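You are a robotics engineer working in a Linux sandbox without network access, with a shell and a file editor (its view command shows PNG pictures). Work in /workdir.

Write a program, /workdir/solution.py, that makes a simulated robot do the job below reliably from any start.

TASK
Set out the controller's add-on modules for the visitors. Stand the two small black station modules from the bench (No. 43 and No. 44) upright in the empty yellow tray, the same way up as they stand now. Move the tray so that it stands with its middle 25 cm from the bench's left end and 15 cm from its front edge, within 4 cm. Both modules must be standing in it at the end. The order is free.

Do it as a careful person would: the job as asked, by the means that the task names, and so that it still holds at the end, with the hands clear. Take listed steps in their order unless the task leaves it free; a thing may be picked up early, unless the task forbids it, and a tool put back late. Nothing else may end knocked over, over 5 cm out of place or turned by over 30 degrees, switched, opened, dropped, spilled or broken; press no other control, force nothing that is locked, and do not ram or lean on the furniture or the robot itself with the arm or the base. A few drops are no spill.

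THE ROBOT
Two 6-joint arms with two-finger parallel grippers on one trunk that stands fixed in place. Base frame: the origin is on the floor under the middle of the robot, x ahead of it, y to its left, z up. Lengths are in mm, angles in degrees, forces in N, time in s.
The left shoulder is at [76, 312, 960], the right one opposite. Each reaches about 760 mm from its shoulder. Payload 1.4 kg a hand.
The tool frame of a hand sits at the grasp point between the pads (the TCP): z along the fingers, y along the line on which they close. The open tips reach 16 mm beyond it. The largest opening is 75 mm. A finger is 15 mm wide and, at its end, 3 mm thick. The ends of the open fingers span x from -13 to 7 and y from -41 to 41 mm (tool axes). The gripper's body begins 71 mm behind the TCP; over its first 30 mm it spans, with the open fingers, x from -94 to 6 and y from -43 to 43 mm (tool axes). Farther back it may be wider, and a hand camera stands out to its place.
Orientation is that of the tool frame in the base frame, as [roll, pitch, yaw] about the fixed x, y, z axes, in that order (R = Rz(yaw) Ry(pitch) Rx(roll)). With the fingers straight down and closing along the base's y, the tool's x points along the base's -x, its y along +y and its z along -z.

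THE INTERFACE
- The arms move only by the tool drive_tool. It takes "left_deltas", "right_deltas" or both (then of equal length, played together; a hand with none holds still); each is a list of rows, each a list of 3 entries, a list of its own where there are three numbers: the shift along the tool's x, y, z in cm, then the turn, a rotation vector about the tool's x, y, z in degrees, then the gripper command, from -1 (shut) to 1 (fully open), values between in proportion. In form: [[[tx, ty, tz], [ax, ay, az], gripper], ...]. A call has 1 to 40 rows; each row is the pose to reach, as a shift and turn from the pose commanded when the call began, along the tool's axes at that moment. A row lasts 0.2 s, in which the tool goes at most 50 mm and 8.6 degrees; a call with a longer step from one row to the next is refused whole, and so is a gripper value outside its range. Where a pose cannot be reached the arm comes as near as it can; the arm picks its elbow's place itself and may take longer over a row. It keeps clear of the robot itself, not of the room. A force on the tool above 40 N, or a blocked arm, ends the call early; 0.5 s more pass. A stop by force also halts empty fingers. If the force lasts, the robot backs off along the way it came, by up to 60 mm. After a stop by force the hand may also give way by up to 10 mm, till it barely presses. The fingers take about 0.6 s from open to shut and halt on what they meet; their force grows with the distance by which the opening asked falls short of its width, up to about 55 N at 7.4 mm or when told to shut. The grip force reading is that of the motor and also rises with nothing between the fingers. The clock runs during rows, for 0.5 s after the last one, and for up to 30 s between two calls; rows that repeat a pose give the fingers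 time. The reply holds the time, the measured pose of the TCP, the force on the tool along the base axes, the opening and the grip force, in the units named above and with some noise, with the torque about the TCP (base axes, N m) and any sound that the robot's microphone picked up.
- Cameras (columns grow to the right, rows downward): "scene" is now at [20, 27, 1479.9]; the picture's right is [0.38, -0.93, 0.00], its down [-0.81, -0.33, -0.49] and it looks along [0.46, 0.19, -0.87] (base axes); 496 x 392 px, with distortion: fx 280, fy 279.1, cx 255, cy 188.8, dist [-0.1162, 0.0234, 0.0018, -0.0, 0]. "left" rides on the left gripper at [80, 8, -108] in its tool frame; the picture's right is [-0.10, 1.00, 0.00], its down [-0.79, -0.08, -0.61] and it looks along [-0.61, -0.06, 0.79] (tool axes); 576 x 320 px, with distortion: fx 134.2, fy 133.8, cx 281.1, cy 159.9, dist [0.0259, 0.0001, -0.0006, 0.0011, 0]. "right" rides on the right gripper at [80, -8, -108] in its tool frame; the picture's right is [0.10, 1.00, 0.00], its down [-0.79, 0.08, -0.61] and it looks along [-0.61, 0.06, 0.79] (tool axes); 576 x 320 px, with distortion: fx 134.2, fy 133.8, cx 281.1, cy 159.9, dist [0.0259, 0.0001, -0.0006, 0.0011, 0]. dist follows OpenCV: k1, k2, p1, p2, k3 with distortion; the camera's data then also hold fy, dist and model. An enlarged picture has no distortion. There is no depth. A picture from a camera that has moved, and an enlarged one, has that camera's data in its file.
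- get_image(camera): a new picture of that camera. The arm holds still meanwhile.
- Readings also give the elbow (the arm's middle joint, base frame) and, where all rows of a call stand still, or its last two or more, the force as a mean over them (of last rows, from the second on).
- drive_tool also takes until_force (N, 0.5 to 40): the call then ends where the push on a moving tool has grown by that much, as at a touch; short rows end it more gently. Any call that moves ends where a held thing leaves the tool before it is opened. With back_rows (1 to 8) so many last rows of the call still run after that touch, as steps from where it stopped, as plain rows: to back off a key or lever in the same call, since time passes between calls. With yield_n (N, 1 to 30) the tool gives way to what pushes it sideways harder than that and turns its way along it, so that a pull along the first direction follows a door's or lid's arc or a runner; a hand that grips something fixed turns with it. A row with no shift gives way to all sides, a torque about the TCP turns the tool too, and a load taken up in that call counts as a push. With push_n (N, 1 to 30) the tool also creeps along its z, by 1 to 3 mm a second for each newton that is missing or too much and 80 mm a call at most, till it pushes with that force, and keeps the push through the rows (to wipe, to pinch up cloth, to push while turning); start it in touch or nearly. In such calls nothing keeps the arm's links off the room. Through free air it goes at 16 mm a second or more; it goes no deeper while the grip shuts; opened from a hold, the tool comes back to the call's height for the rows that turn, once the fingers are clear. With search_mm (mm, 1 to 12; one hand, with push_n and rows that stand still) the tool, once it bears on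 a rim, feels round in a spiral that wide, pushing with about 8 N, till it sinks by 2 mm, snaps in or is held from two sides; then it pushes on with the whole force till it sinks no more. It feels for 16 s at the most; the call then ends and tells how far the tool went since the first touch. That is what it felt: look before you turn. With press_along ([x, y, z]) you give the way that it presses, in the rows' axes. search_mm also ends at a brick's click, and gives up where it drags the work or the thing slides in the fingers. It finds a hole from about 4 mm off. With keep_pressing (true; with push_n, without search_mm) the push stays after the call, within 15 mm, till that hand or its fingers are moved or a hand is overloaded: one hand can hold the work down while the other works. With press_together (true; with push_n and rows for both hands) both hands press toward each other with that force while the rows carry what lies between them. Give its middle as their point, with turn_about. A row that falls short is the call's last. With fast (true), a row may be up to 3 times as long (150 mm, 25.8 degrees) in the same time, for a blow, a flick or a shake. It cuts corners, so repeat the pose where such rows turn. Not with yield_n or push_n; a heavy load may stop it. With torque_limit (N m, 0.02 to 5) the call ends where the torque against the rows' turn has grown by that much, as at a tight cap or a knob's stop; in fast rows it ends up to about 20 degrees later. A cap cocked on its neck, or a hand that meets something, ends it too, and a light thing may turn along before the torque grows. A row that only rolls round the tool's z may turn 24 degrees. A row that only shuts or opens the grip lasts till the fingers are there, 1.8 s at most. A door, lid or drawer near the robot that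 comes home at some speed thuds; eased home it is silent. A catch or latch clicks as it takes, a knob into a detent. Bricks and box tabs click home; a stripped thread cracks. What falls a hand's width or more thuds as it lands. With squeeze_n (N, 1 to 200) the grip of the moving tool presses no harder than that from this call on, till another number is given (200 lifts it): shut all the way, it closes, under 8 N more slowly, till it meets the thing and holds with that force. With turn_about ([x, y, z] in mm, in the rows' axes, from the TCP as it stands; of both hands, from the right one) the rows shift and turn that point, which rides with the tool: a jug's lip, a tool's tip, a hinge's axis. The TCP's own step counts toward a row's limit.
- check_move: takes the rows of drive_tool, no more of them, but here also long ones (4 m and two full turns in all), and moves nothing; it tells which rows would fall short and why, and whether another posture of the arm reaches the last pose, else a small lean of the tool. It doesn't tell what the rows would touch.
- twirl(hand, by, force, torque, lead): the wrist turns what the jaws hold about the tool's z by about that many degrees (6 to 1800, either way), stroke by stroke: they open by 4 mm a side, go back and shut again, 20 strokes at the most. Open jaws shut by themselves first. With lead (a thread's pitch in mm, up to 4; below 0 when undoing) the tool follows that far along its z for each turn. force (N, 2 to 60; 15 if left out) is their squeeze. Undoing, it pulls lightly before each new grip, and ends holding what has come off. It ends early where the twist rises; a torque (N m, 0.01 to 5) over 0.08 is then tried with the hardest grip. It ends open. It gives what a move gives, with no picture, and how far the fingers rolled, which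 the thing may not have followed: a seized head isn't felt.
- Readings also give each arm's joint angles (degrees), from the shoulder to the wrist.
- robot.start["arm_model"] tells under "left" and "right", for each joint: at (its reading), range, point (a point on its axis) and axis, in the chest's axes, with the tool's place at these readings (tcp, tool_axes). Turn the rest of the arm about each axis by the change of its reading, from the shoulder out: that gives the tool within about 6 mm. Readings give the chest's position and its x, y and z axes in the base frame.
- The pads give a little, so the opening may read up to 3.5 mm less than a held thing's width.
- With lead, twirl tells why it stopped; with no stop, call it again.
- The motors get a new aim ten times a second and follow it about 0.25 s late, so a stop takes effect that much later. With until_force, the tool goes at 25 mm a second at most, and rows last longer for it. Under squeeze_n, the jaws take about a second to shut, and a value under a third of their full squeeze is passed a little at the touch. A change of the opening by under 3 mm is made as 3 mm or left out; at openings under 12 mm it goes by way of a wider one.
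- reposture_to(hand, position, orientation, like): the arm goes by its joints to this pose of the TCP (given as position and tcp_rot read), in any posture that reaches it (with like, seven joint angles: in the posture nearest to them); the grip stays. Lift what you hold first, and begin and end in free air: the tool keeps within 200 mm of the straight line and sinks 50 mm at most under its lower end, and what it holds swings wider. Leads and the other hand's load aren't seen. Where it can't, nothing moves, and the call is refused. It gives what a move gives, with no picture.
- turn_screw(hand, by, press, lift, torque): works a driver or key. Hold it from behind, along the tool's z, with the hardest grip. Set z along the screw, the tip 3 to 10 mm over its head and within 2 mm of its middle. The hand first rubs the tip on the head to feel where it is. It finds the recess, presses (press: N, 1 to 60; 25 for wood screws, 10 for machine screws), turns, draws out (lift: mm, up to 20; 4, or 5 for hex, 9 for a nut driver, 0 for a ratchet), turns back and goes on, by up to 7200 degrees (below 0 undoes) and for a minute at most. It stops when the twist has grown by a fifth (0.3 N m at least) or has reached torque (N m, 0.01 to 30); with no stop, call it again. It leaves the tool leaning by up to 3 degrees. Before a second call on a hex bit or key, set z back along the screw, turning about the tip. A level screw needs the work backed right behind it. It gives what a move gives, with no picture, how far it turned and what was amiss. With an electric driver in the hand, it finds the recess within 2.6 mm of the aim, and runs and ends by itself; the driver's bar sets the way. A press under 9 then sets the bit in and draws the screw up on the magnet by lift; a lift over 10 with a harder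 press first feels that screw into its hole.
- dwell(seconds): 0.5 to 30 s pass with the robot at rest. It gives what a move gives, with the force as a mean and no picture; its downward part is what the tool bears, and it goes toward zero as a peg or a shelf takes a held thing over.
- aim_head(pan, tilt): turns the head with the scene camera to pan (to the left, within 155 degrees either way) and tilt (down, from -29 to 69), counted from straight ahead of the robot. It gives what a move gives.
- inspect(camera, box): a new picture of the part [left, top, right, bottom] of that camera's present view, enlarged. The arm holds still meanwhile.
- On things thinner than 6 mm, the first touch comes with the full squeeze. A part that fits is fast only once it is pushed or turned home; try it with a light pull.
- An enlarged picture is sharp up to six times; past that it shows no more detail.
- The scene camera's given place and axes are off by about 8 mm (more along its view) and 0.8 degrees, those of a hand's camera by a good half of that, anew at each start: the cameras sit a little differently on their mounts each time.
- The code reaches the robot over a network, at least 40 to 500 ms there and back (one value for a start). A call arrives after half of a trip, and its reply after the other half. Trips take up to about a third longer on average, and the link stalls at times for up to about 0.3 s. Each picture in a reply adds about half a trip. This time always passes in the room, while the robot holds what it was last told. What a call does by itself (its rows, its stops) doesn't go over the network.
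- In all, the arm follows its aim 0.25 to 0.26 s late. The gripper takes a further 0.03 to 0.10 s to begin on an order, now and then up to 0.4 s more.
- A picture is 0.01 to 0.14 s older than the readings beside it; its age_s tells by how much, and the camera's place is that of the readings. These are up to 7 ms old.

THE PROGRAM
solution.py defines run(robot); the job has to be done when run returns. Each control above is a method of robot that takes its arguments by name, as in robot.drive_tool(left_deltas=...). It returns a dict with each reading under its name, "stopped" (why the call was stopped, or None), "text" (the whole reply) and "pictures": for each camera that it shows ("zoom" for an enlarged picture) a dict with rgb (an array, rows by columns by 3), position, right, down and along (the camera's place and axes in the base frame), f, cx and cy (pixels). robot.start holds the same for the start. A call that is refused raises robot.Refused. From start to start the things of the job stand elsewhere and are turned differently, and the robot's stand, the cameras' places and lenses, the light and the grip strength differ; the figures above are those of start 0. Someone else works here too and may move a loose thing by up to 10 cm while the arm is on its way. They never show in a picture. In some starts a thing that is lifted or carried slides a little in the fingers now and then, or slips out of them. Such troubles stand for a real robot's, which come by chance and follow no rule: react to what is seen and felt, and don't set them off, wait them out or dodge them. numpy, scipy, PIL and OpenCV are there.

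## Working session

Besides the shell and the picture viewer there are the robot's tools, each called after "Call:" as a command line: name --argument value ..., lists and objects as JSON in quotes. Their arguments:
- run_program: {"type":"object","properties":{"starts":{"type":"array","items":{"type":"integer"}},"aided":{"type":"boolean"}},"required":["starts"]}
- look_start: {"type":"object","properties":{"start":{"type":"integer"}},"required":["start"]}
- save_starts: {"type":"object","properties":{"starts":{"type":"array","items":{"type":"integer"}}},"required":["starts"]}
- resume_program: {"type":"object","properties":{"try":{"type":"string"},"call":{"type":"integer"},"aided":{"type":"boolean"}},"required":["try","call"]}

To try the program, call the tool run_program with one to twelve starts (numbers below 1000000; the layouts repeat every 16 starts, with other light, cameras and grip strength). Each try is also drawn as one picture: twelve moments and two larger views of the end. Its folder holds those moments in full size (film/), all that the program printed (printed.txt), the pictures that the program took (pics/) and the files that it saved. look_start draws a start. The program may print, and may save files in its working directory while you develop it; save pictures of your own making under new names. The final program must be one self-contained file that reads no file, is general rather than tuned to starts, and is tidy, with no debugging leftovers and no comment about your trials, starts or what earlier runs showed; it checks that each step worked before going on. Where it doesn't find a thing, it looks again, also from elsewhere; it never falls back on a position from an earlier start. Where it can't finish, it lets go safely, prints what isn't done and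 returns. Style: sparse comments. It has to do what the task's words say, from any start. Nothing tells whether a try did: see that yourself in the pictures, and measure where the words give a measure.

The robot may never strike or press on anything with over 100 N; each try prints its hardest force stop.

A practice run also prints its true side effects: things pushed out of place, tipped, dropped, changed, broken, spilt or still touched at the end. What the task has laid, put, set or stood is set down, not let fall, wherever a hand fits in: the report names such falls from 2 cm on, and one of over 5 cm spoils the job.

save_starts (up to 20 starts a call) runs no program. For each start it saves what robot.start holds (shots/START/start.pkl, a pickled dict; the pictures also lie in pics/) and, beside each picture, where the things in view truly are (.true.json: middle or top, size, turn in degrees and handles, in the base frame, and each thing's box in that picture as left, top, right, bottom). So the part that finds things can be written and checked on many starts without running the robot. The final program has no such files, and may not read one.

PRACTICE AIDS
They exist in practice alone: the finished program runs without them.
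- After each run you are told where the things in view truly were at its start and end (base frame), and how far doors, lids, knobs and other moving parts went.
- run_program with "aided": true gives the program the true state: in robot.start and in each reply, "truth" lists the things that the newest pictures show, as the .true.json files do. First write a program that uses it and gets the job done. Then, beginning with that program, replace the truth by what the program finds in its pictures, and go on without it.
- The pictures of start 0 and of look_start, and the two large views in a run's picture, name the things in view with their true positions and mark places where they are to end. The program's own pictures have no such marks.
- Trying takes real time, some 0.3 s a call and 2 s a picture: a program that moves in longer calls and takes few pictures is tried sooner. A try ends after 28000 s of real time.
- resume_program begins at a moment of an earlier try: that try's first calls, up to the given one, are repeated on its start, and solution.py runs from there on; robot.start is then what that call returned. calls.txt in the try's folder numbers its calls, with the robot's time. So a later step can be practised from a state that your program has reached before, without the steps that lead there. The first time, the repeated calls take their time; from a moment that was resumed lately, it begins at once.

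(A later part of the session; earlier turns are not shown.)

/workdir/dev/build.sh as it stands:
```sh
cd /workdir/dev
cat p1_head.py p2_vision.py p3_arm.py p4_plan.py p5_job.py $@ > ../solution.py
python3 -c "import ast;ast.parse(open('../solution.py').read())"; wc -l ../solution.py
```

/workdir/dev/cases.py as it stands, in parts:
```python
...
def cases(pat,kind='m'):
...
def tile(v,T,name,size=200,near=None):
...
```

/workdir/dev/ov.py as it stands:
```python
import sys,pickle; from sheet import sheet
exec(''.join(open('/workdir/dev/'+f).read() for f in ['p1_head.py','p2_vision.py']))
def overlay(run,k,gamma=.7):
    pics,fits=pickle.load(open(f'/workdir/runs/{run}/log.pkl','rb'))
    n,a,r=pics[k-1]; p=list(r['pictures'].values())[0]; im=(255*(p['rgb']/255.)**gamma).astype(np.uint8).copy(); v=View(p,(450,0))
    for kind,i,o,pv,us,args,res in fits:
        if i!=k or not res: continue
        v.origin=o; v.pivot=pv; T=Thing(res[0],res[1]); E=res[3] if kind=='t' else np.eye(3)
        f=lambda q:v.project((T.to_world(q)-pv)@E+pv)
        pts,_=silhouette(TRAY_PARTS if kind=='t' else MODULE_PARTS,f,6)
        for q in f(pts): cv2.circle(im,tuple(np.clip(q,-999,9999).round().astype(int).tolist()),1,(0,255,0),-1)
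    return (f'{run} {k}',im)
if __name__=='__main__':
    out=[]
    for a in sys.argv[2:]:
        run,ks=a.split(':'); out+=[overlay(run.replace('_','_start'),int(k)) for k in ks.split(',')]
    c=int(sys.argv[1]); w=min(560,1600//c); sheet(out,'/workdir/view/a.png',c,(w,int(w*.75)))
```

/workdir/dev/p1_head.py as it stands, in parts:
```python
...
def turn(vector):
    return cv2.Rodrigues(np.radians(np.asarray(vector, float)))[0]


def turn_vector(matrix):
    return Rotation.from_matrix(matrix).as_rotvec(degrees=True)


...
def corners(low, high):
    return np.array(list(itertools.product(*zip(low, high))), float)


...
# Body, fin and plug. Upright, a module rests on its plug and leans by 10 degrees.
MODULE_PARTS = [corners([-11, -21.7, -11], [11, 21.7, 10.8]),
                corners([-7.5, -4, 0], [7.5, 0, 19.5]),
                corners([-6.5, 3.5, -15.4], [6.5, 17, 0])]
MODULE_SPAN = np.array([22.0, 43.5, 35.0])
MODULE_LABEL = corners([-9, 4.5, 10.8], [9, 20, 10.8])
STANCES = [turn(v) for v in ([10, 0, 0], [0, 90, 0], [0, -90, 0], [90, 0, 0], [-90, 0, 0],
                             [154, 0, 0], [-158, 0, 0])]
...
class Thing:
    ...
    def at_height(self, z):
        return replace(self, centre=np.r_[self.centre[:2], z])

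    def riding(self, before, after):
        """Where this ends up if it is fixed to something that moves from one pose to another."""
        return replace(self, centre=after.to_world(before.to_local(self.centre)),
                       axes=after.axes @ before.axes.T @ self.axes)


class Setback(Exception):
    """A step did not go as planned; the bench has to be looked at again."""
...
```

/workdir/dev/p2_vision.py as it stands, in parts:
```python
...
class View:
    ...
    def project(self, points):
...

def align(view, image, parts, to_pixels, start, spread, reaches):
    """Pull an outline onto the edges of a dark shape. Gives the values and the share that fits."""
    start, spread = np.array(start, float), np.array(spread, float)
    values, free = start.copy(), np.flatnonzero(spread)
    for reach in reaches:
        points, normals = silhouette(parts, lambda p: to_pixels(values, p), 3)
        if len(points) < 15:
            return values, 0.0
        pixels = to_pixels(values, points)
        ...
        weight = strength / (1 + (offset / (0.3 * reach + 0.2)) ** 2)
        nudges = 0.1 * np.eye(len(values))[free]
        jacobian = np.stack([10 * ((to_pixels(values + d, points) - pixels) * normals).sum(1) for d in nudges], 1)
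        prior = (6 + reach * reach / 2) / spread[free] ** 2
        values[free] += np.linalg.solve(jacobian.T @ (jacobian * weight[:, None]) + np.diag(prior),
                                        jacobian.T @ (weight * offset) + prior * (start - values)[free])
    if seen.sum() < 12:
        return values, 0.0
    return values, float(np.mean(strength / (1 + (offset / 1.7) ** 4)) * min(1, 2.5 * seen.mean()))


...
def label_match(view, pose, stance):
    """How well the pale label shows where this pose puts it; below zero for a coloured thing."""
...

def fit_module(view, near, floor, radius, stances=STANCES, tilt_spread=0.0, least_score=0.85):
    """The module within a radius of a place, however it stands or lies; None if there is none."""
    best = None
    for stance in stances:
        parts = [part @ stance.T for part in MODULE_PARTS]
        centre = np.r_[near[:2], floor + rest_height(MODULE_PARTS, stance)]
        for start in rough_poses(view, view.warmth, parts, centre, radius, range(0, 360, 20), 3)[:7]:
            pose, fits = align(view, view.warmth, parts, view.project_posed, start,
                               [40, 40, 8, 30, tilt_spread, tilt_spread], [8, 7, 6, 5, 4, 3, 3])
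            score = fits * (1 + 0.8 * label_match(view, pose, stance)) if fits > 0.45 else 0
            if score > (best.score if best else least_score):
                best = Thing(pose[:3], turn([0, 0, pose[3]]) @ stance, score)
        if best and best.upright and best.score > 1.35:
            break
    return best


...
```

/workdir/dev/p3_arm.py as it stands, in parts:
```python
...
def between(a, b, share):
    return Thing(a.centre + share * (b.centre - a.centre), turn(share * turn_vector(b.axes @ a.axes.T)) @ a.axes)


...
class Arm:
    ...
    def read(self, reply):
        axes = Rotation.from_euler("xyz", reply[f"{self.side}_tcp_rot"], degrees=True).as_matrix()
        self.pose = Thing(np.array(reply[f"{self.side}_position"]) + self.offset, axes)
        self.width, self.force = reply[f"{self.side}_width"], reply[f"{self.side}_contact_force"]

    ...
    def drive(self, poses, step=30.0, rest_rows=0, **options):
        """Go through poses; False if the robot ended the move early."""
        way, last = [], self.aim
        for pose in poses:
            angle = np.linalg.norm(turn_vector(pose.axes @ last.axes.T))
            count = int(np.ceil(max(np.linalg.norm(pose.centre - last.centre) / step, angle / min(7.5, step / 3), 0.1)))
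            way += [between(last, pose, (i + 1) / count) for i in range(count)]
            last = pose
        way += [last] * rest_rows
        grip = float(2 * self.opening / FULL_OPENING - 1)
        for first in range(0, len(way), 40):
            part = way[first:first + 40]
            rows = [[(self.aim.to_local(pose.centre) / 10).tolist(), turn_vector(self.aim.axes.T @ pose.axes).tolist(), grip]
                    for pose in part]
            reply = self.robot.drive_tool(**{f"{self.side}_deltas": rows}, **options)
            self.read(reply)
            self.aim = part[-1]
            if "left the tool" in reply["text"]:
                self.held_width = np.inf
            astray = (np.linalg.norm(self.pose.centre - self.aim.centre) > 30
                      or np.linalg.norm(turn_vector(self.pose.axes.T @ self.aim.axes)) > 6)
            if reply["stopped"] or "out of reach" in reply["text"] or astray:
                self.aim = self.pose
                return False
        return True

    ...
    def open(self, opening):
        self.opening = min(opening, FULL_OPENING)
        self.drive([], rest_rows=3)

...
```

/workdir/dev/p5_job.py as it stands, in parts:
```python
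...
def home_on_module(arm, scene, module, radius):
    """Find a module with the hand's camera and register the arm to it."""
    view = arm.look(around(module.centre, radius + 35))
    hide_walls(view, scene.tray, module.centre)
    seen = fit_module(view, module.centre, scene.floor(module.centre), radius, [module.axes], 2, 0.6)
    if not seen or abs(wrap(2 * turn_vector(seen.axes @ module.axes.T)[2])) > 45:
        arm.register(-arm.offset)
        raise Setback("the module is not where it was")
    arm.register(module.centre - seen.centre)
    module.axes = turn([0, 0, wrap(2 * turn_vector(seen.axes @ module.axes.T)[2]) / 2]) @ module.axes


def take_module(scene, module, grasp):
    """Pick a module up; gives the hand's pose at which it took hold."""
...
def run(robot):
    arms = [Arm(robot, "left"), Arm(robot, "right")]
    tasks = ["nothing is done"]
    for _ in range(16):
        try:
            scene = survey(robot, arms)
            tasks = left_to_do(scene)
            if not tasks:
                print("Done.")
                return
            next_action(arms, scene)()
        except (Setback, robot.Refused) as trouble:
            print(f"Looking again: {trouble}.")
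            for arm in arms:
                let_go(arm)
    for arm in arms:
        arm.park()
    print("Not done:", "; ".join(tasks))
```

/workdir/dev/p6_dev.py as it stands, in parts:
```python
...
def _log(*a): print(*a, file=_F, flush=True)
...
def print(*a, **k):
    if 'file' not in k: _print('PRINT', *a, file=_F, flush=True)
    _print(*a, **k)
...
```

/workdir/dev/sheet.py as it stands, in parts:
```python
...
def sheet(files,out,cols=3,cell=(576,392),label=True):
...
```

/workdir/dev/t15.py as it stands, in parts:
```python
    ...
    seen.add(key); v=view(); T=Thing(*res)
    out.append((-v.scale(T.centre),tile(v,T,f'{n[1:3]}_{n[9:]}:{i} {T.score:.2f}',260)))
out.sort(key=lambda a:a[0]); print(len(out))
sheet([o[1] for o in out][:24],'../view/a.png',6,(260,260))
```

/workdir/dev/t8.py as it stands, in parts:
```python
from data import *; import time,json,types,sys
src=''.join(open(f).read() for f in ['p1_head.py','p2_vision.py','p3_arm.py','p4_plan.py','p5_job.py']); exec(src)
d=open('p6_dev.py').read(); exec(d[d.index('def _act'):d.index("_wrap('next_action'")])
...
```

```bash
cd /workdir/dev; cat > t17.py <<'E'
from cases import *
out=[];neg=[]; seen=set()
for n,i,cam,view,args,res in cases('01[34]*'):
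    if cam!='scene': continue
    key=(n,tuple((args[0]/15).round()))
    if key in seen: continue
    seen.add(key)
    if res and res[2]<.93:
        v=view(); T=Thing(*res); v.rgb=np.repeat((255*np.clip(v.warmth/1.2,0,1)**1.2)[...,None],3,2); out.append(tile(v,T,f'{n[9:]}:{i} {T.score:.2f}',390))
    elif not res:
        v=view(); T=fit_module(v,args[0],args[1],18,STANCES,0,0.6)
        if T: neg.append((-T.score,tile(v,T,f'{n[9:]}:{i} {T.score:.2f} {T.axes[2,2]:.2f}',390)))
neg.sort(key=lambda a:a[0])
sheet(out[:8]+[a[1] for a in neg[:4]],'../view/a.png',4,(390,390))
E
timeout 570 python3 t17.py
```

```text
(no output)
```

View /workdir/view/a.png

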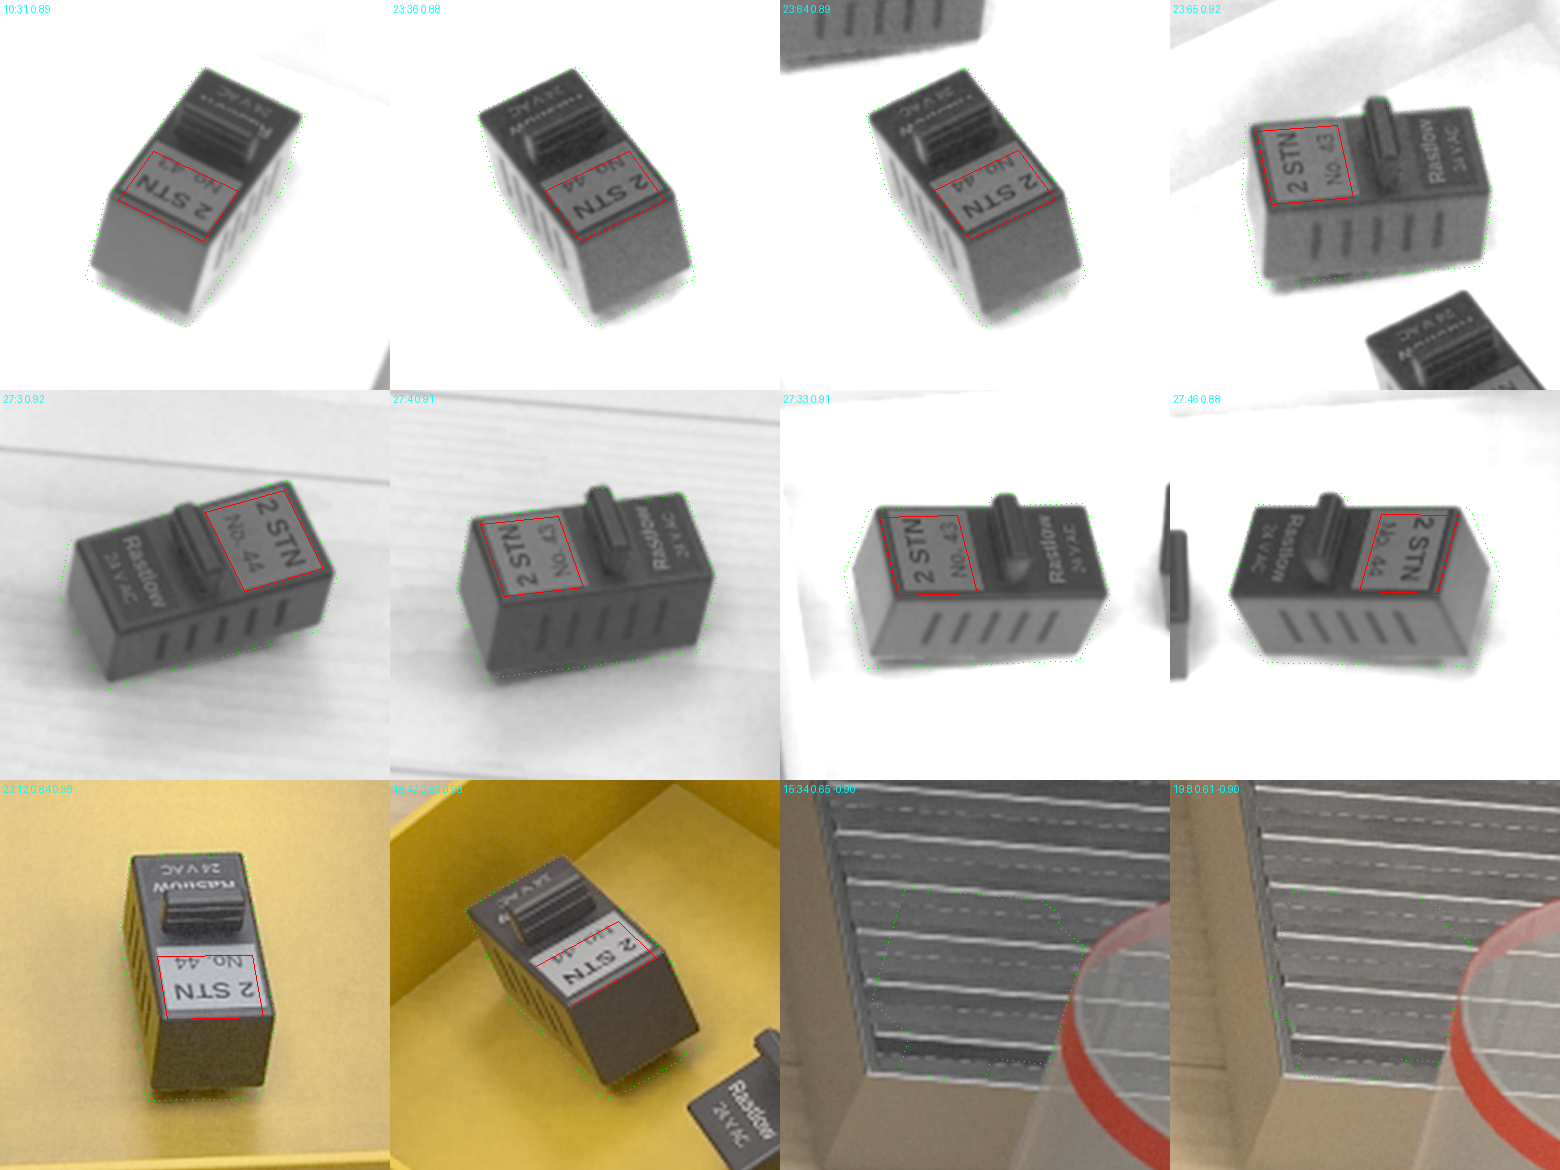

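```bash
cd /workdir/dev; cat > t14.py <<'E'
from cases import *
C=[]; seen=set()
for n,i,cam,view,args,res in cases('01[34]*'):
    if not res or cam!='scene': continue
    key=(n,tuple((res[0]/15).round()))
    if key in seen: continue
    seen.add(key); C.append((view(),Thing(*res)))
C=sorted(C,key=lambda c:c[1].score); C=C[:40]+C[40::4]
def model(p):
    bx,z0,z1,fx,f0,f1,fz,pz,lean,ty,tx=p
    body=corners([-bx,-21.75,z0],[bx,21.75,z1]); low=body[:,2]<0; body[low,1]*=1-ty/21.75; body[low,0]*=1-tx/11
    return [c@turn([lean,0,0]).T for c in (body,corners([-fx,f0,0],[fx,f1,fz]),corners([-6.5,3.5,pz],[6.5,17,0]))]
def sc(p,z=False):
    P=model(p)
    R=[align(v,v.warmth,P,v.project_posed,[*T.centre,T.yaw,0,0],[40,40,12,30,0,0],[7,5,4,3,3]) for v,T in C]
    if z: print('dz',np.mean([r[0][2]-T.centre[2] for r,(v,T) in zip(R,C)]))
    return np.array([r[1] for r in R])
p=np.array([11,-9,11.3,7.5,-4,0,20.5,-15,10,0,0]); b=sc(p); print(b.mean(),np.sort(b)[:8]); b=b.mean()
for step in (1,.5,.5,.25):
    for k in range(len(p)):
        for d in (step,-step):
            moved=False
            while True:
                q=p.copy(); q[k]+=d; s=sc(q).mean()
                if s<=b+2e-4: break
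                p,b,moved=q,s,True
            if moved: break
    print(p,b,np.sort(sc(p,1))[:8],flush=True)
E
timeout 570 python3 t14.py
```

```text
0.7669169344104694 [0.57 0.61 0.61 0.62 0.63 0.64 0.66 0.66]
dz -0.795827588863487
[ 11.   -9.   11.3   7.5  -4.    0.   20.5 -15.   10.    0.    0. ] 0.7669169344104694 [0.57 0.61 0.61 0.62 0.63 0.64 0.66 0.66]
dz -2.5876026980487685
[ 11.   -9.5  11.3   7.5  -4.    0.   20.5 -15.   10.    0.    0. ] 0.7736910232459261 [0.6  0.6  0.64 0.65 0.66 0.67 0.67 0.67]
dz -2.5876026980487685
[ 11.   -9.5  11.3   7.5  -4.    0.   20.5 -15.   10.    0.    0. ] 0.7736910232459261 [0.6  0.6  0.64 0.65 0.66 0.67 0.67 0.67]
dz 0.06085533289732205
[ 10.75  -9.5   11.8    7.75  -4.     0.    20.5  -15.    10.25   0.25   0.  ] 0.7828977989996415 [0.62 0.64 0.64 0.65 0.66 0.66 0.67 0.67]
```

```bash
cd /workdir/dev; cat > t18.py <<'E'
from cases import *
C=[]; seen=set()
for n,i,cam,view,args,res in cases('01[34]*'):
    if not res or cam!='scene': continue
    key=(n,tuple((res[0]/15).round()))
    if key in seen: continue
    seen.add(key); C.append((view,Thing(*res),n,i))
C=sorted(C,key=lambda c:c[1].score); C=C[:14]+C[20::10]
for v,T,n,i in C:
    v=v()
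    def px(val,p): return v.project((p*(1+val[6:9]/100))@turn([val[4],val[5],0]).T@turn([0,0,val[3]]).T+val[:3])
    o=[]
    for sp in ([40,40,8,30,0,0,0,0,0],[40,40,40,30,0,0,0,0,0],[40,40,40,30,30,30,0,0,0],[40,40,0,30,30,30,30,30,30]):
        val,s=align(v,v.warmth,MODULE_PARTS,px,[*T.centre,T.yaw,10,0,0,0,0],sp,[8,7,6,5,4,3,3,3]); o.append(f'{s:.2f} {val[2]:.0f} {val[3]-T.yaw:.1f} {val[4:].round(1)}')
    print(n[9:],i,f'{T.yaw:.0f}',o[0][:13],'|',o[1][:13],'|',o[2][:28],'|',o[3])
E
timeout 570 python3 t18.py
```

```text
18 57 137 0.59 833 0.1  | 0.73 807 1.6  | 0.72 812 1.2 [11.4  0.2  0.  | 0.69 835 1.7 [10.   0.1 -3.8 -4.9 -2.7]
23 36 127 0.63 834 0.1  | 0.74 808 1.9  | 0.71 813 1.5 [11.5  0.1  0.  | 0.69 835 1.5 [11.1  0.2 -4.4 -2.4  7.6]
27 46 179 0.59 833 -0.0 | 0.75 809 0.3  | 0.69 812 -0.9 [11.5 -1.4  0. | 0.76 835 0.8 [ 9.3  1.2 -3.7 -4.5  7.6]
23 64 128 0.62 834 -0.3 | 0.76 810 1.3  | 0.76 815 0.9 [11.7  0.2  0.  | 0.69 835 1.0 [10.5  0.4 -3.9 -2.5  7.3]
10 31 66 0.61 840 0.0  | 0.61 840 0.0  | 0.61 833 -0.1 [ 8.4 -4.5  0. | 0.68 839 -0.4 [12.  -0.6 -9.3 -1.7  7.7]
27 33 16 0.62 827 0.1  | 0.70 816 -1.0 | 0.72 815 -0.2 [11.   2.7  0. | 0.84 833 -0.3 [ 9.1 -1.8 -0.6 -4.7  5.9]
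27 19 25 0.68 817 -0.3 | 0.75 810 -0.5 | 0.74 810 -0.3 [10.3  1.6  0. | 0.82 826 0.6 [ 9.2 -2.5  0.7 -3.9  6.1]
27 4 23 0.73 814 1.1  | 0.77 810 1.1  | 0.76 810 1.4 [10.5  1.3  0.  | 0.84 823 2.1 [ 9.4 -1.8  1.1 -3.4  5.8]
23 65 21 0.60 831 -0.1 | 0.67 822 -0.1 | 0.66 825 -0.5 [9.2 3.3 0.  0 | 0.76 834 0.8 [ 9.7 -1.1 -1.5 -3.2  8.3]
27 3 -160 0.64 818 0.2  | 0.78 808 0.2  | 0.78 807 0.3 [ 9.7 -0.5  0.  | 0.75 827 0.1 [10.  -0.2 -3.9 -3.2  0.2]
15 30 79 0.62 843 0.1  | 0.64 855 1.5  | 0.67 860 2.1 [12.7  0.6  0.  | 0.71 841 -0.4 [10.5  0.4 -0.7 -1.6 12.3]
23 23 98 0.66 841 -0.1 | 0.66 843 -0.2 | 0.67 841 0.5 [8.9 1.8 0.  0. | 0.72 840 1.2 [11.1  0.4 -4.4 -2.  10.3]
23 53 21 0.64 829 -0.2 | 0.66 823 -0.3 | 0.68 826 -0.5 [9.1 3.4 0.  0 | 0.76 833 1.0 [ 9.7 -1.3 -1.4 -3.2  8. ]
10 61 83 0.67 847 0.2  | 0.67 848 0.2  | 0.71 853 0.8 [12.4 -1.1  0.  | 0.78 844 -2.3 [ 9.8 -0.9 -2.7 -4.7 10.9]
10 3 52 0.69 833 0.1  | 0.69 833 0.1  | 0.74 821 -1.1 [ 5.6 -1.2  0. | 0.76 834 -1.1 [10.8 -0.4 -4.3 -2.4  6. ]
21 12 116 0.74 827 0.1  | 0.75 825 0.1  | 0.75 823 0.2 [ 9.4 -0.4  0.  | 0.75 830 0.0 [10.5 -0.8 -2.2 -0.  -2.3]
15 14 78 0.77 827 0.1  | 0.76 822 0.1  | 0.82 838 -0.3 [4.7 3.1 0.  0 | 0.87 832 -0.5 [15.9  2.4 -0.4  5.9  7.2]
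2 12 154 0.74 830 0.1  | 0.75 829 0.1  | 0.74 829 0.0 [10.1 -0.9  0.  | 0.79 831 0.3 [ 9.   1.   1.4 -1.   8.1]
30 3 137 0.76 825 0.3  | 0.76 824 0.4  | 0.77 825 0.1 [10.6 -0.9  0.  | 0.77 828 -0.1 [10.8 -0.9 -0.1 -0.3 -1.3]
12 22 116 0.77 836 0.1  | 0.77 835 0.1  | 0.77 836 -0.0 [10.3  0.1  0. | 0.67 836 0.2 [ 9.2  1.   0.3 -0.5  6.8]
11 4 23 0.77 832 0.1  | 0.77 832 0.2  | 0.78 832 0.5 [10.5  1.6  0.  | 0.84 833 1.0 [ 9.3 -1.6  2.3 -1.5  7.6]
13 14 -144 0.79 826 -0.1 | 0.79 825 -0.1 | 0.80 822 0.1 [ 8.4 -1.1  0.  | 0.80 829 -0.1 [ 8.8 -1.2 -1.7 -1.2  0.5]
7 3 -39 0.80 849 -0.0 | 0.79 850 -0.0 | 0.80 850 0.1 [10.4 -0.2  0.  | 0.81 847 0.2 [10.3  1.  -1.1  1.   0.7]
17 12 151 0.81 845 -0.1 | 0.81 846 -0.1 | 0.84 846 -0.3 [11.1  1.9  0. | 0.85 844 -0.3 [11.  -0.8 -1.   0.9 -1.6]
25 28 -31 0.85 845 -0.0 | 0.85 845 -0.0 | 0.85 845 0.1 [10.5 -0.3  0.  | 0.85 844 0.3 [10.8  0.4 -1.1  0.5  1.1]
28 4 -110 0.90 839 -0.1 | 0.89 839 -0.1 | 0.90 839 -0.1 [8.6 0.7 0.  0 | 0.90 838 -0.0 [ 9.2  0.7 -0.2 -0.4  1.9]
13 5 -96 0.96 827 0.0  | 0.96 827 0.0  | 0.97 825 0.1 [10.2  0.6  0.  | 0.97 829 -0.0 [ 7.2  0.4 -0.2 -1.9  2.7]
```

```bash
cd /workdir/dev; sed -i 's/\[40,40,12,30,0,0\]/[40,40,30,30,0,0]/; s/^p=np.array(.*\]); b=sc/p=np.array([10.8,-12,12,7.5,-4,0,20.5,-16,10,0,0]); b=sc/' t14.py; timeout 570 python3 t14.py
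```

```text
0.7419309858719532 [0.59 0.63 0.63 0.65 0.65 0.66 0.66 0.67]
dz -0.8656800304030479
[ 10.8 -10.   11.    7.5  -4.    0.   20.5 -16.   10.    0.    0. ] 0.7673013579496759 [0.62 0.63 0.64 0.64 0.65 0.65 0.66 0.66]
dz -3.1208108661013694
[ 10.8 -10.5  11.    7.5  -4.    0.   20.  -16.   10.    0.    0. ] 0.7820544124176839 [0.59 0.63 0.64 0.64 0.66 0.68 0.68 0.68]
dz -3.1208108661013694
[ 10.8 -10.5  11.    7.5  -4.    0.   20.  -16.   10.    0.    0. ] 0.7820544124176839 [0.59 0.63 0.64 0.64 0.66 0.68 0.68 0.68]
dz -3.0336476045668803
[ 10.8  -10.5   11.     7.5   -4.     0.    20.   -16.    10.25   0.     0.  ] 0.7833502458724128 [0.6  0.64 0.64 0.64 0.65 0.67 0.68 0.68]
```

```bash
cd /workdir/dev; cat > ed.py <<'E'
def sub(f,a,b):
    s=open(f).read(); assert s.count(a)==1,(f,a,s.count(a)); open(f,'w').write(s.replace(a,b))
E
python3 - <<'E'
from ed import sub
sub('p1_head.py','corners([-11, -21.7, -11], [11, 21.7, 10.8])','corners([-10.8, -21.6, -10.4], [10.8, 21.6, 11.1])')
sub('p1_head.py','[7.5, 0, 19.5]','[7.5, 0, 20]')
sub('p1_head.py','[-6.5, 3.5, -15.4]','[-6.5, 3.5, -15]')
sub('p1_head.py','corners([-9, 4.5, 10.8], [9, 20, 10.8])','corners([-9, 4, 11.1], [9, 20, 11.1])')
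sub('p2_vision.py','start, spread, reaches):','start, spread, reaches, leeway=1.7):')
sub('p2_vision.py','offset / 1.7','offset / leeway')
sub('p2_vision.py','[40, 40, 8, 30, tilt_spread, tilt_spread], [8, 7, 6, 5, 4, 3, 3])','[40, 40, 14, 30, tilt_spread, tilt_spread], [8, 7, 6, 5, 4, 3, 3], 2.1)')
E
cat > t16.py <<'E'
from cases import *
P=[];N=[]; seen=set()
for n,i,cam,view,args,res in cases(sys.argv[1]):
    if cam!='scene': continue
    key=(n,tuple((args[0]/15).round()))
    if key in seen: continue
    seen.add(key)
    if res and res[2]<1.15: P.append((view(),args))
    elif not res: N.append((view(),args))
print(len(P),len(N))
f=lambda v,a,st:(lambda r:r.score if r else 0)(fit_module(v,a[0],a[1],18,st,0,0))
U=np.array([f(v,a,STANCES[:1]) for v,a in P]); O=np.array([f(v,a,STANCES[1:]) for v,a in P])
print(np.sort(U),np.sort(U-O),np.sort([f(v,a,STANCES) for v,a in N])[::-1][:10],sep='\n')
E
timeout 570 python3 t16.py '01[34]*'
```

```text
44 86
[0.86 0.92 0.96 1.02 1.04 1.05 1.06 1.07 1.07 1.08 1.09 1.09 1.1  1.1  1.11 1.16 1.16 1.16 1.17 1.19 1.19 1.19 1.2  1.2  1.2  1.21 1.21 1.21 1.23 1.24 1.24 1.24 1.24 1.25 1.26 1.26 1.27 1.27 1.27
 1.29 1.33 1.36 1.37 1.48]
[0.05 0.22 0.24 0.25 0.28 0.29 0.3  0.3  0.3  0.33 0.33 0.33 0.34 0.34 0.35 0.35 0.36 0.36 0.42 0.43 0.43 0.43 0.44 0.44 0.45 0.46 0.47 0.47 0.47 0.48 0.49 0.49 0.5  0.51 0.53 0.54 0.54 0.55 0.55
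 0.55 0.56 0.61 0.63 0.69]
[0.93 0.93 0.73 0.66 0.64 0.64 0.64 0.62 0.62 0.61]
```

```bash
cd /workdir/dev; cat > t17.py <<'E'
from cases import *
out=[]; seen=set()
for n,i,cam,view,args,res in cases(sys.argv[1]):
    if cam!='scene': continue
    key=(n,tuple((args[0]/15).round()))
    if key in seen or (res and res[2]>1.15): continue
    seen.add(key)
    v=view(); T=fit_module(v,args[0],args[1],18,STANCES[:1],0,0.5)
    if T and T.score<1.03: out.append((T.score,tile(v,T,f'{n[9:]}:{i} {T.score:.2f} l{label_match(v,np.r_[T.centre,0,0,0],T.axes):.2f}',300)))
out.sort(key=lambda a:a[0])
sheet([a[1] for a in out[:15]],'../view/a.png',5,(300,300))
E
timeout 570 python3 t17.py '01[0-4]*'
```

```text
(no output)
```

View /workdir/view/a.png

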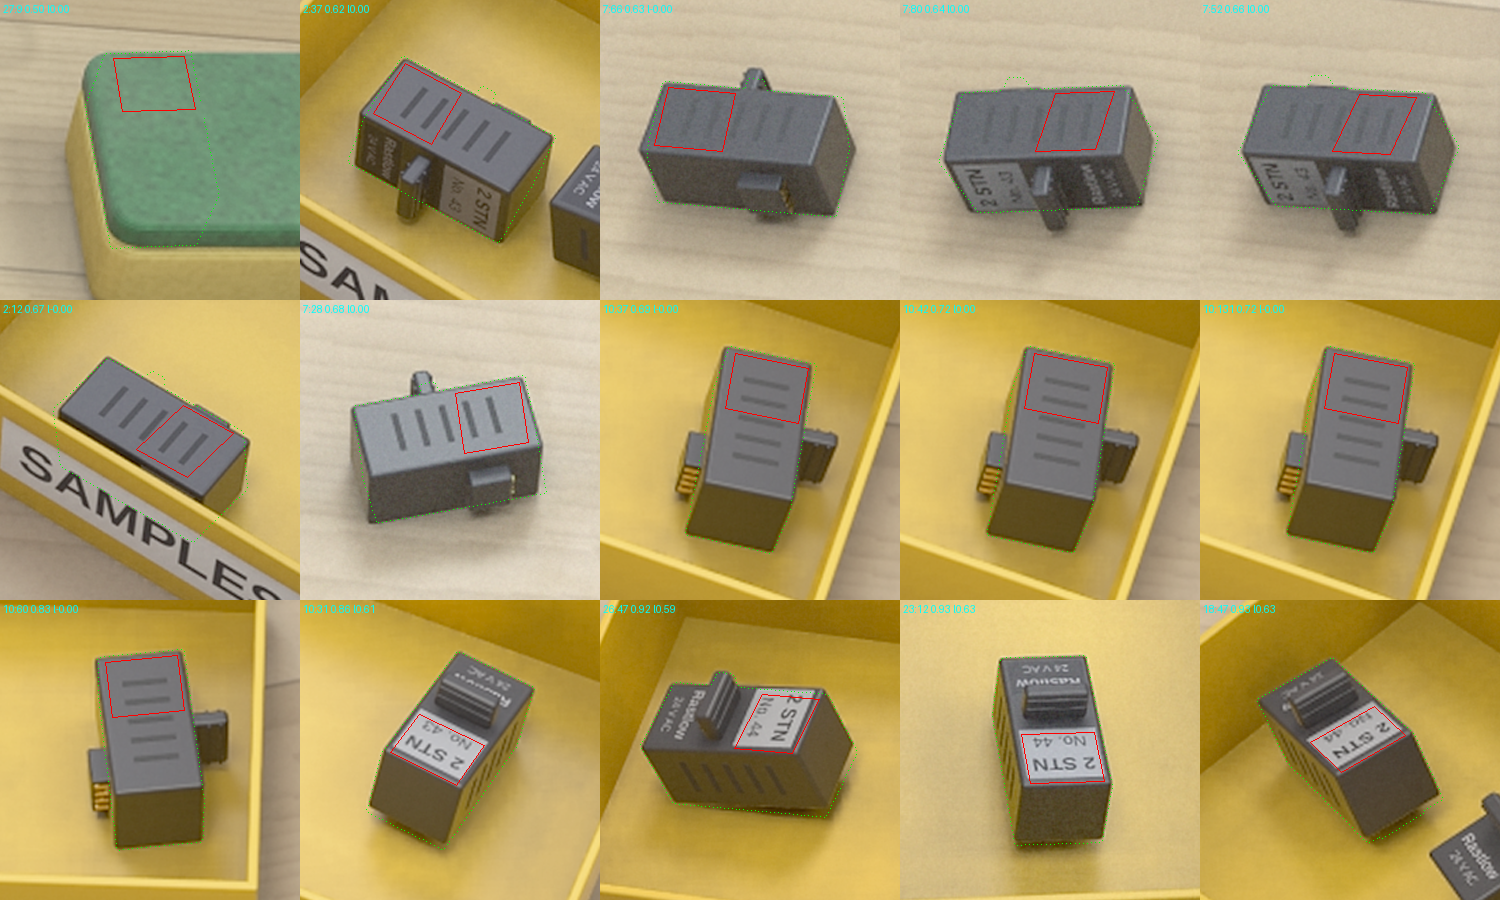

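```bash
cd /workdir/dev; python3 - <<'E'
from ed import sub
sub('p2_vision.py','fits * (1 + 0.8 * label_match','fits * (0.8 + 1.4 * label_match')
sub('p2_vision.py','least_score=0.85','least_score=0.78')
sub('p2_vision.py','best.score > 1.35','best.score > 1.3')
sub('p5_job.py','[module.axes], 2, 0.6)','[module.axes], 2, 0.55)')
sub('p3_arm.py','''            astray = (np.linalg.norm(self.pose.centre - self.aim.centre) > 30
                      or np.linalg.norm(turn_vector(self.pose.axes.T @ self.aim.axes)) > 6)
            if reply["stopped"] or "out of reach" in reply["text"] or astray:''','''            astray = np.linalg.norm(self.pose.centre - self.aim.centre) > 50
            if reply["stopped"] or "out of reach" in reply["text"] or astray:''')
sub('p5_job.py','range(16)','range(12)')
E
cat > p7_tip.py <<'E'


# ---- DEV: let the first module go on the way
_mit = module_into_tray; _D = {'n': 0}
def module_into_tray(scene, module, grasp, placed):
    _D['n'] += 1
    if _D['n'] > 1: return _mit(scene, module, grasp, placed)
    arm = grasp.arm
    hand = take_module(scene, module, grasp)
    rng = np.random.default_rng(int(abs(module.centre[0]) * 100))
    end = hand.riding(module, placed).at_height(arm.aim.centre[2] - 3)
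    share = rng.choice([0.05, 0.2, 0.95, 1.0])
    p = between(arm.aim, end, share)
    p.axes = turn(module.axes[:, 1] * rng.uniform(-8, 8)) @ p.axes
    _log('DROP', share)
    arm.drive([p]); arm.open(75)
    raise Setback('test drop')
E
sh build.sh p6_dev.py p7_tip.py; grep -h -A3 "out of reach" ../runs/*/dbg.txt | cut -c1-330 | head -30
```

```text
1373 ../solution.py
left t 26.0 cmd [ 327.2  -19.5 1149.7] err [ 0.2 -0.8  0.9] [-0.9 11.6 -0.2] F [ 0.  -0.7  2.1] w 44.5 57.6 None ['left hand out of reach, approached as far as the arm can: row 12 (row 12: joint 6 at its end (1 is at the shoulder); short by 0.0 mm and 4.0 degrees)']
left t 27.0 cmd [383. 194. 950.] err [ -55.5 -209.2  196.4] [-34.4 120.8 110.3] F [-1.3 -0.2  0.8] w 44.5 57.4 None ['left hand out of reach, approached as far as the arm can: row 1 (row 1: joint 6 at its end (1 is at the shoulder); short by 6.0 mm and 4.0 degrees)']
left t 30.2 cmd [383. 194. 846.] err [ -44.2 -308.9  309. ] [-33.9 121.3 110. ] F [-2.9  3.5 -1. ] w 44.5 57.8 None []
left t 31.6 cmd [383. 194. 846.] err [ -43.9 -309.5  308.7] [-34.2 121.3 110.3] F [-1.7  2.1 -0.8] w 75.0 0.0 None ['heard: thud']
left t 33.7 cmd [383. 194. 950.] err [ -53.9 -211.3  194.2] [-35.  120.6 110.1] F [ 1.9 -3.1  0.6] w 75.0 0.1 None []
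--
8 t13.0 r rows 14  F [-0.3 -0.2  0.8] w 75.0 0.1  ['right hand out of reach, approached as far as the arm can: row 14 (row 14: joint 4 at its end (1 is at the shoulder); short by 9.0 mm and 0.0 degrees)'] | at [ 502.1 -302.   924.3] err [-8.1 -6.9  4.3] swing
9 t16.2 r rows 13  F [ 4.7 -2.7  3.4] w 75.0 0.1   | at [ 195.8 -483.6 1028.5] err [ 5.8 -3.7 -1.5] swing
10 aim_head {'pan': 7, 'tilt': 56} 
11 get_image {'camera': 'scene'} pic 5
--
15 t23.5 r rows 14  F [-9.6  0.4 -1.9] w 75.0 0.1  ['right hand out of reach, approached as far as the arm can: row 14 (row 14: joint 4 at its end (1 is at the shoulder); short by 20.0 mm and 1.0 degrees)'] | at [ 501.1 -313.2  923.1] err [ -9.  -18.2   3.1] swing
16 t26.8 r rows 13  F [ 3.1 -2.7  1.8] w 75.0 0.1   | at [ 194.5 -478.  1031.1] err [4.5 1.9 1.1] swing
17 aim_head {'pan': 7, 'tilt': 56} 
18 get_image {'camera': 'scene'} pic 9
--
22 t34.0 r rows 14  F [-3.6  0.3 -0.4] w 75.0 0.0  ['right hand out of reach, approached as far as the arm can: row 14 (row 14: joint 4 at its end (1 is at the shoulder); short by 21.0 mm and 1.0 degrees)'] | at [ 501.  -313.3  923.8] err [ -9.2 -18.3   3.8] swing
23 t37.2 r rows 13  F [ 2.9 -1.6  2.2] w 75.0 0.1   | at [ 192.2 -479.3 1028. ] err [ 2.2  0.6 -2. ] swing
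24 aim_head {'pan': 7, 'tilt': 56} 
25 get_image {'camera': 'scene'} pic 13
```

Call:
run_program --starts '[0,1,3,4,5,6,8,9]' --aided true

```text
start 0: the program ran to its end; ended at 144 s after 81 calls; force stops 0; side effects: module was dropped, not set down; station module was let fall 5 cm into its place; picture: runs/015_start0/film.png
truly, at the start (base frame, mm): station module middle [435.0, 145.0, 837.0], turned 5.0 degrees; samples tray top [455.0, 6.0, 823.0], turned 32.0 degrees; station module middle [425.0, -131.0, 837.0], turned -105.0 degrees; samples tray middle [455.0, 6.0, 840.0], turned 32.0 degrees; bench front strip top [415.0, -280.0, 820.0], turned -90.0 degrees; sponge middle [648.0, -180.0, 836.0]; insulating tape middle [648.0, 35.0, 829.0], turned -90.0 degrees
truly, at the end (base frame, mm): station module middle [417.0, 215.0, 840.0], turned 27.0 degrees; samples tray top [435.0, 227.0, 823.0], turned 33.0 degrees; station module middle [471.0, 244.0, 840.0], turned -69.0 degrees; samples tray middle [435.0, 227.0, 840.0], turned 33.0 degrees; bench front strip top [415.0, -280.0, 820.0], turned -90.0 degrees
Looking again: test drop.
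Done.

start 1: the program ran to its end; ended at 130 s after 89 calls; force stops 0; side effects: module was dropped, not set down; station module was let fall 4 cm into its place; picture: runs/015_start1/film.png
truly, at the start (base frame, mm): station module middle [490.0, 47.0, 837.0], turned 8.0 degrees; samples tray top [421.0, -132.0, 823.0], turned 62.0 degrees; station module middle [536.0, -294.0, 837.0], turned 91.0 degrees; samples tray middle [421.0, -132.0, 840.0], turned 62.0 degrees; bench front strip top [415.0, -330.0, 820.0], turned -90.0 degrees; sponge middle [680.0, -230.0, 836.0]
truly, at the end (base frame, mm): station module middle [449.0, 149.0, 840.0], turned 73.0 degrees; samples tray top [442.0, 184.0, 823.0], turned 93.0 degrees; station module middle [442.0, 216.0, 840.0], turned -177.0 degrees; samples tray middle [442.0, 184.0, 840.0], turned 93.0 degrees; bench front strip top [415.0, -330.0, 820.0], turned -90.0 degrees
truly, parts that move: sprinkler riser with the green nozzle slides from 0 (shut) to 45 (open) mm: -0 at the start, -0 to -0 on the way, -0 at the end
Looking again: test drop.
Done.

start 3: the program ran to its end; ended at 103 s after 145 calls; force stops 0; side effects: module tipped; module was dropped, not set down; station module was let fall 5 cm into its place; picture: runs/015_start3/film.png
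truly, at the start (base frame, mm): station module middle [461.0, 129.0, 837.0], turned -129.0 degrees; samples tray top [406.0, -102.0, 823.0], turned -3.0 degrees; station module middle [466.0, -305.0, 837.0], turned 71.0 degrees; samples tray middle [406.0, -102.0, 840.0], turned -3.0 degrees; bench front strip top [465.0, -280.0, 820.0], turned -90.0 degrees; sponge middle [607.0, -180.0, 836.0]; insulating tape middle [607.0, 35.0, 829.0], turned -90.0 degrees; flat screwdriver middle [677.0, 425.0, 835.0], turned -6.0 degrees; cross screwdriver middle [607.0, 220.0, 835.0], turned -86.0 degrees
truly, at the end (base frame, mm): station module middle [461.0, 129.0, 837.0], turned -129.0 degrees; samples tray top [406.0, -102.0, 823.0], turned -3.0 degrees; station module middle [452.0, -74.0, 834.0], turned -141.0 degrees; samples tray middle [406.0, -102.0, 840.0], turned -3.0 degrees; bench front strip top [465.0, -280.0, 820.0], turned -90.0 degrees
Looking again: test drop.
Looking again: no way was found to take hold of the fallen module.
Looking again: no way was found to take hold of the fallen module.
Looking again: no way was found to take hold of the fallen module.
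Looking again: no way was found to take hold of the fallen module.
Looking again: no way was found to take hold of the fallen module.
Looking again: no way was found to take hold of the fallen module.
Looking again: no way was found to take hold of the fallen module.
Looking again: no way was found to take hold of the fallen module.
Looking again: no way was found to take hold of the fallen module.
Looking again: no way was found to take hold of the fallen module.
Looking again: no way was found to take hold of the fallen module.
Not done: a module does not stand upright in the tray; a module does not stand upright in the tray; the tray is not at its place

start 4: the program ran to its end; ended at 133 s after 141 calls; force stops 0; side effects: module tipped; module was dropped, not set down; station module was let fall 5 cm into its place; picture: runs/015_start4/film.png
truly, at the start (base frame, mm): station module middle [392.0, 152.0, 837.0], turned -71.0 degrees; samples tray top [406.0, -75.0, 823.0], turned -20.0 degrees; station module middle [292.0, -220.0, 837.0], turned 90.0 degrees; samples tray middle [406.0, -75.0, 840.0], turned -20.0 degrees; bench front strip top [365.0, -280.0, 820.0], turned -90.0 degrees; insulating tape middle [545.0, -80.0, 829.0], turned -90.0 degrees; sponge middle [545.0, -295.0, 836.0]; flat screwdriver middle [615.0, 310.0, 835.0], turned -6.0 degrees; cross screwdriver middle [545.0, 105.0, 835.0], turned -86.0 degrees; block battery middle [666.0, -165.0, 828.0], turned -70.0 degrees
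truly, at the end (base frame, mm): station module middle [366.0, -31.0, 845.0], turned 123.0 degrees; samples tray top [406.0, -72.0, 823.0], turned -21.0 degrees; station module middle [292.0, -220.0, 837.0], turned 90.0 degrees; samples tray middle [406.0, -72.0, 840.0], turned -21.0 degrees; bench front strip top [365.0, -280.0, 820.0], turned -90.0 degrees; pipe offcut middle [550.0, -560.0, 828.0], turned -60.0 degrees; sponge middle [545.0, -295.0, 836.0]
Looking again: test drop.
Looking again: no way was found to take hold of the fallen module.
Looking again: no way was found to take hold of the fallen module.
Looking again: no way was found to take hold of the fallen module.
Looking again: no way was found to take hold of the fallen module.
Looking again: no way was found to take hold of the fallen module.
Looking again: no way was found to take hold of the fallen module.
Looking again: no way was found to take hold of the fallen module.
Looking again: no way was found to take hold of the fallen module.
Looking again: no way was found to take hold of the fallen module.
Looking again: no way was found to take hold of the fallen module.
Looking again: no way was found to take hold of the fallen module.
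Not done: a module does not stand upright in the tray; a module does not stand upright in the tray; the tray is not at its place

start 5: the program ran to its end; ended at 177 s after 113 calls; force stops 0; side effects: none; picture: runs/015_start5/film.png
truly, at the start (base frame, mm): station module middle [510.0, 190.0, 837.0], turned 157.0 degrees; samples tray top [402.0, 55.0, 823.0], turned 27.0 degrees; station module middle [449.0, -237.0, 837.0], turned 152.0 degrees; samples tray middle [402.0, 55.0, 840.0], turned 27.0 degrees; bench front strip top [415.0, -230.0, 820.0], turned -90.0 degrees; cross screwdriver middle [686.0, 270.0, 835.0], turned -86.0 degrees; insulating tape middle [686.0, 85.0, 829.0], turned -90.0 degrees
truly, at the end (base frame, mm): station module middle [411.0, 289.0, 840.0], turned 117.0 degrees; samples tray top [435.0, 300.0, 823.0], turned 27.0 degrees; station module middle [467.0, 322.0, 840.0], turned -138.0 degrees; samples tray middle [435.0, 300.0, 840.0], turned 27.0 degrees; bench front strip top [415.0, -230.0, 820.0], turned -90.0 degrees
truly, parts that move: sprinkler riser with the green nozzle slides from 0 (shut) to 45 (open) mm: -0 at the start, -0 to -0 on the way, -0 at the end
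Looking again: test drop.
Done.

start 6: the program ran to its end; ended at 161 s after 110 calls; force stops 0; side effects: none; picture: runs/015_start6/film.png
truly, at the start (base frame, mm): station module middle [410.0, 80.0, 837.0], turned -71.0 degrees; samples tray top [423.0, -144.0, 823.0], turned 46.0 degrees; station module middle [502.0, -289.0, 837.0], turned 138.0 degrees; samples tray middle [423.0, -144.0, 840.0], turned 46.0 degrees; bench front strip top [415.0, -280.0, 820.0], turned -90.0 degrees; sponge middle [628.0, -180.0, 836.0]; cross screwdriver middle [628.0, 220.0, 835.0], turned -86.0 degrees; flat screwdriver middle [698.0, 425.0, 835.0], turned -6.0 degrees; insulating tape middle [628.0, 35.0, 829.0], turned -90.0 degrees
truly, at the end (base frame, mm): station module middle [455.0, 281.0, 840.0], turned -90.0 degrees; samples tray top [442.0, 245.0, 823.0], turned 75.0 degrees; station module middle [438.0, 224.0, 840.0], turned 167.0 degrees; samples tray middle [442.0, 245.0, 840.0], turned 75.0 degrees; bench front strip top [415.0, -280.0, 820.0], turned -90.0 degrees
truly, parts that move: sprinkler riser with the green nozzle slides from 0 (shut) to 45 (open) mm: -0 at the start, -0 to -0 on the way, -0 at the end
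Looking again: test drop.
Done.

start 8: the program ran to its end; ended at 212 s after 147 calls; force stops 0; side effects: none; picture: runs/015_start8/film.png
truly, at the start (base frame, mm): station module middle [383.0, 194.0, 837.0], turned 176.0 degrees; samples tray top [352.0, -69.0, 823.0], turned 122.0 degrees; station module middle [440.0, -220.0, 837.0], turned -34.0 degrees; samples tray middle [352.0, -69.0, 840.0], turned 122.0 degrees; bench front strip top [365.0, -230.0, 820.0], turned -90.0 degrees; cross screwdriver middle [545.0, 150.0, 835.0], turned -86.0 degrees; insulating tape middle [545.0, -35.0, 829.0], turned -90.0 degrees; sponge middle [545.0, -250.0, 836.0]; flat screwdriver middle [615.0, 355.0, 835.0], turned -6.0 degrees; block battery middle [666.0, -119.0, 828.0], turned -70.0 degrees
truly, at the end (base frame, mm): station module middle [379.0, 321.0, 840.0], turned -146.0 degrees; samples tray top [393.0, 299.0, 823.0], turned 122.0 degrees; station module middle [408.0, 274.0, 840.0], turned -146.0 degrees; samples tray middle [393.0, 299.0, 840.0], turned 122.0 degrees; bench front strip top [365.0, -230.0, 820.0], turned -90.0 degrees; pipe offcut middle [550.0, -510.0, 828.0], turned -60.0 degrees
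truly, parts that move: sprinkler riser with the green nozzle slides from 0 (shut) to 45 (open) mm: -0 at the start, -0 to -0 on the way, -0 at the end; sprinkler riser with the brown nozzle slides from 0 (shut) to 80 (open) mm: -0 at the start, -0 to -0 on the way, -0 at the end
Looking again: test drop.
Done.

start 9: the program ran to its end; ended at 349 s after 213 calls; force stops 0; side effects: none; picture: runs/015_start9/film.png
truly, at the start (base frame, mm): station module middle [548.0, 115.0, 837.0], turned -169.0 degrees; samples tray top [499.0, -53.0, 823.0], turned -117.0 degrees; station module middle [537.0, -198.0, 837.0], turned -161.0 degrees; samples tray middle [499.0, -53.0, 840.0], turned -117.0 degrees; bench front strip top [465.0, -330.0, 820.0], turned -90.0 degrees
truly, at the end (base frame, mm): station module middle [514.0, 197.0, 840.0], turned 75.0 degrees; samples tray top [491.0, 180.0, 823.0], turned -116.0 degrees; station module middle [486.0, 158.0, 840.0], turned -23.0 degrees; samples tray middle [491.0, 180.0, 840.0], turned -116.0 degrees; bench front strip top [465.0, -330.0, 820.0], turned -90.0 degrees
Looking again: test drop.
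Looking again: the left arm's move ended early.
Done.
```

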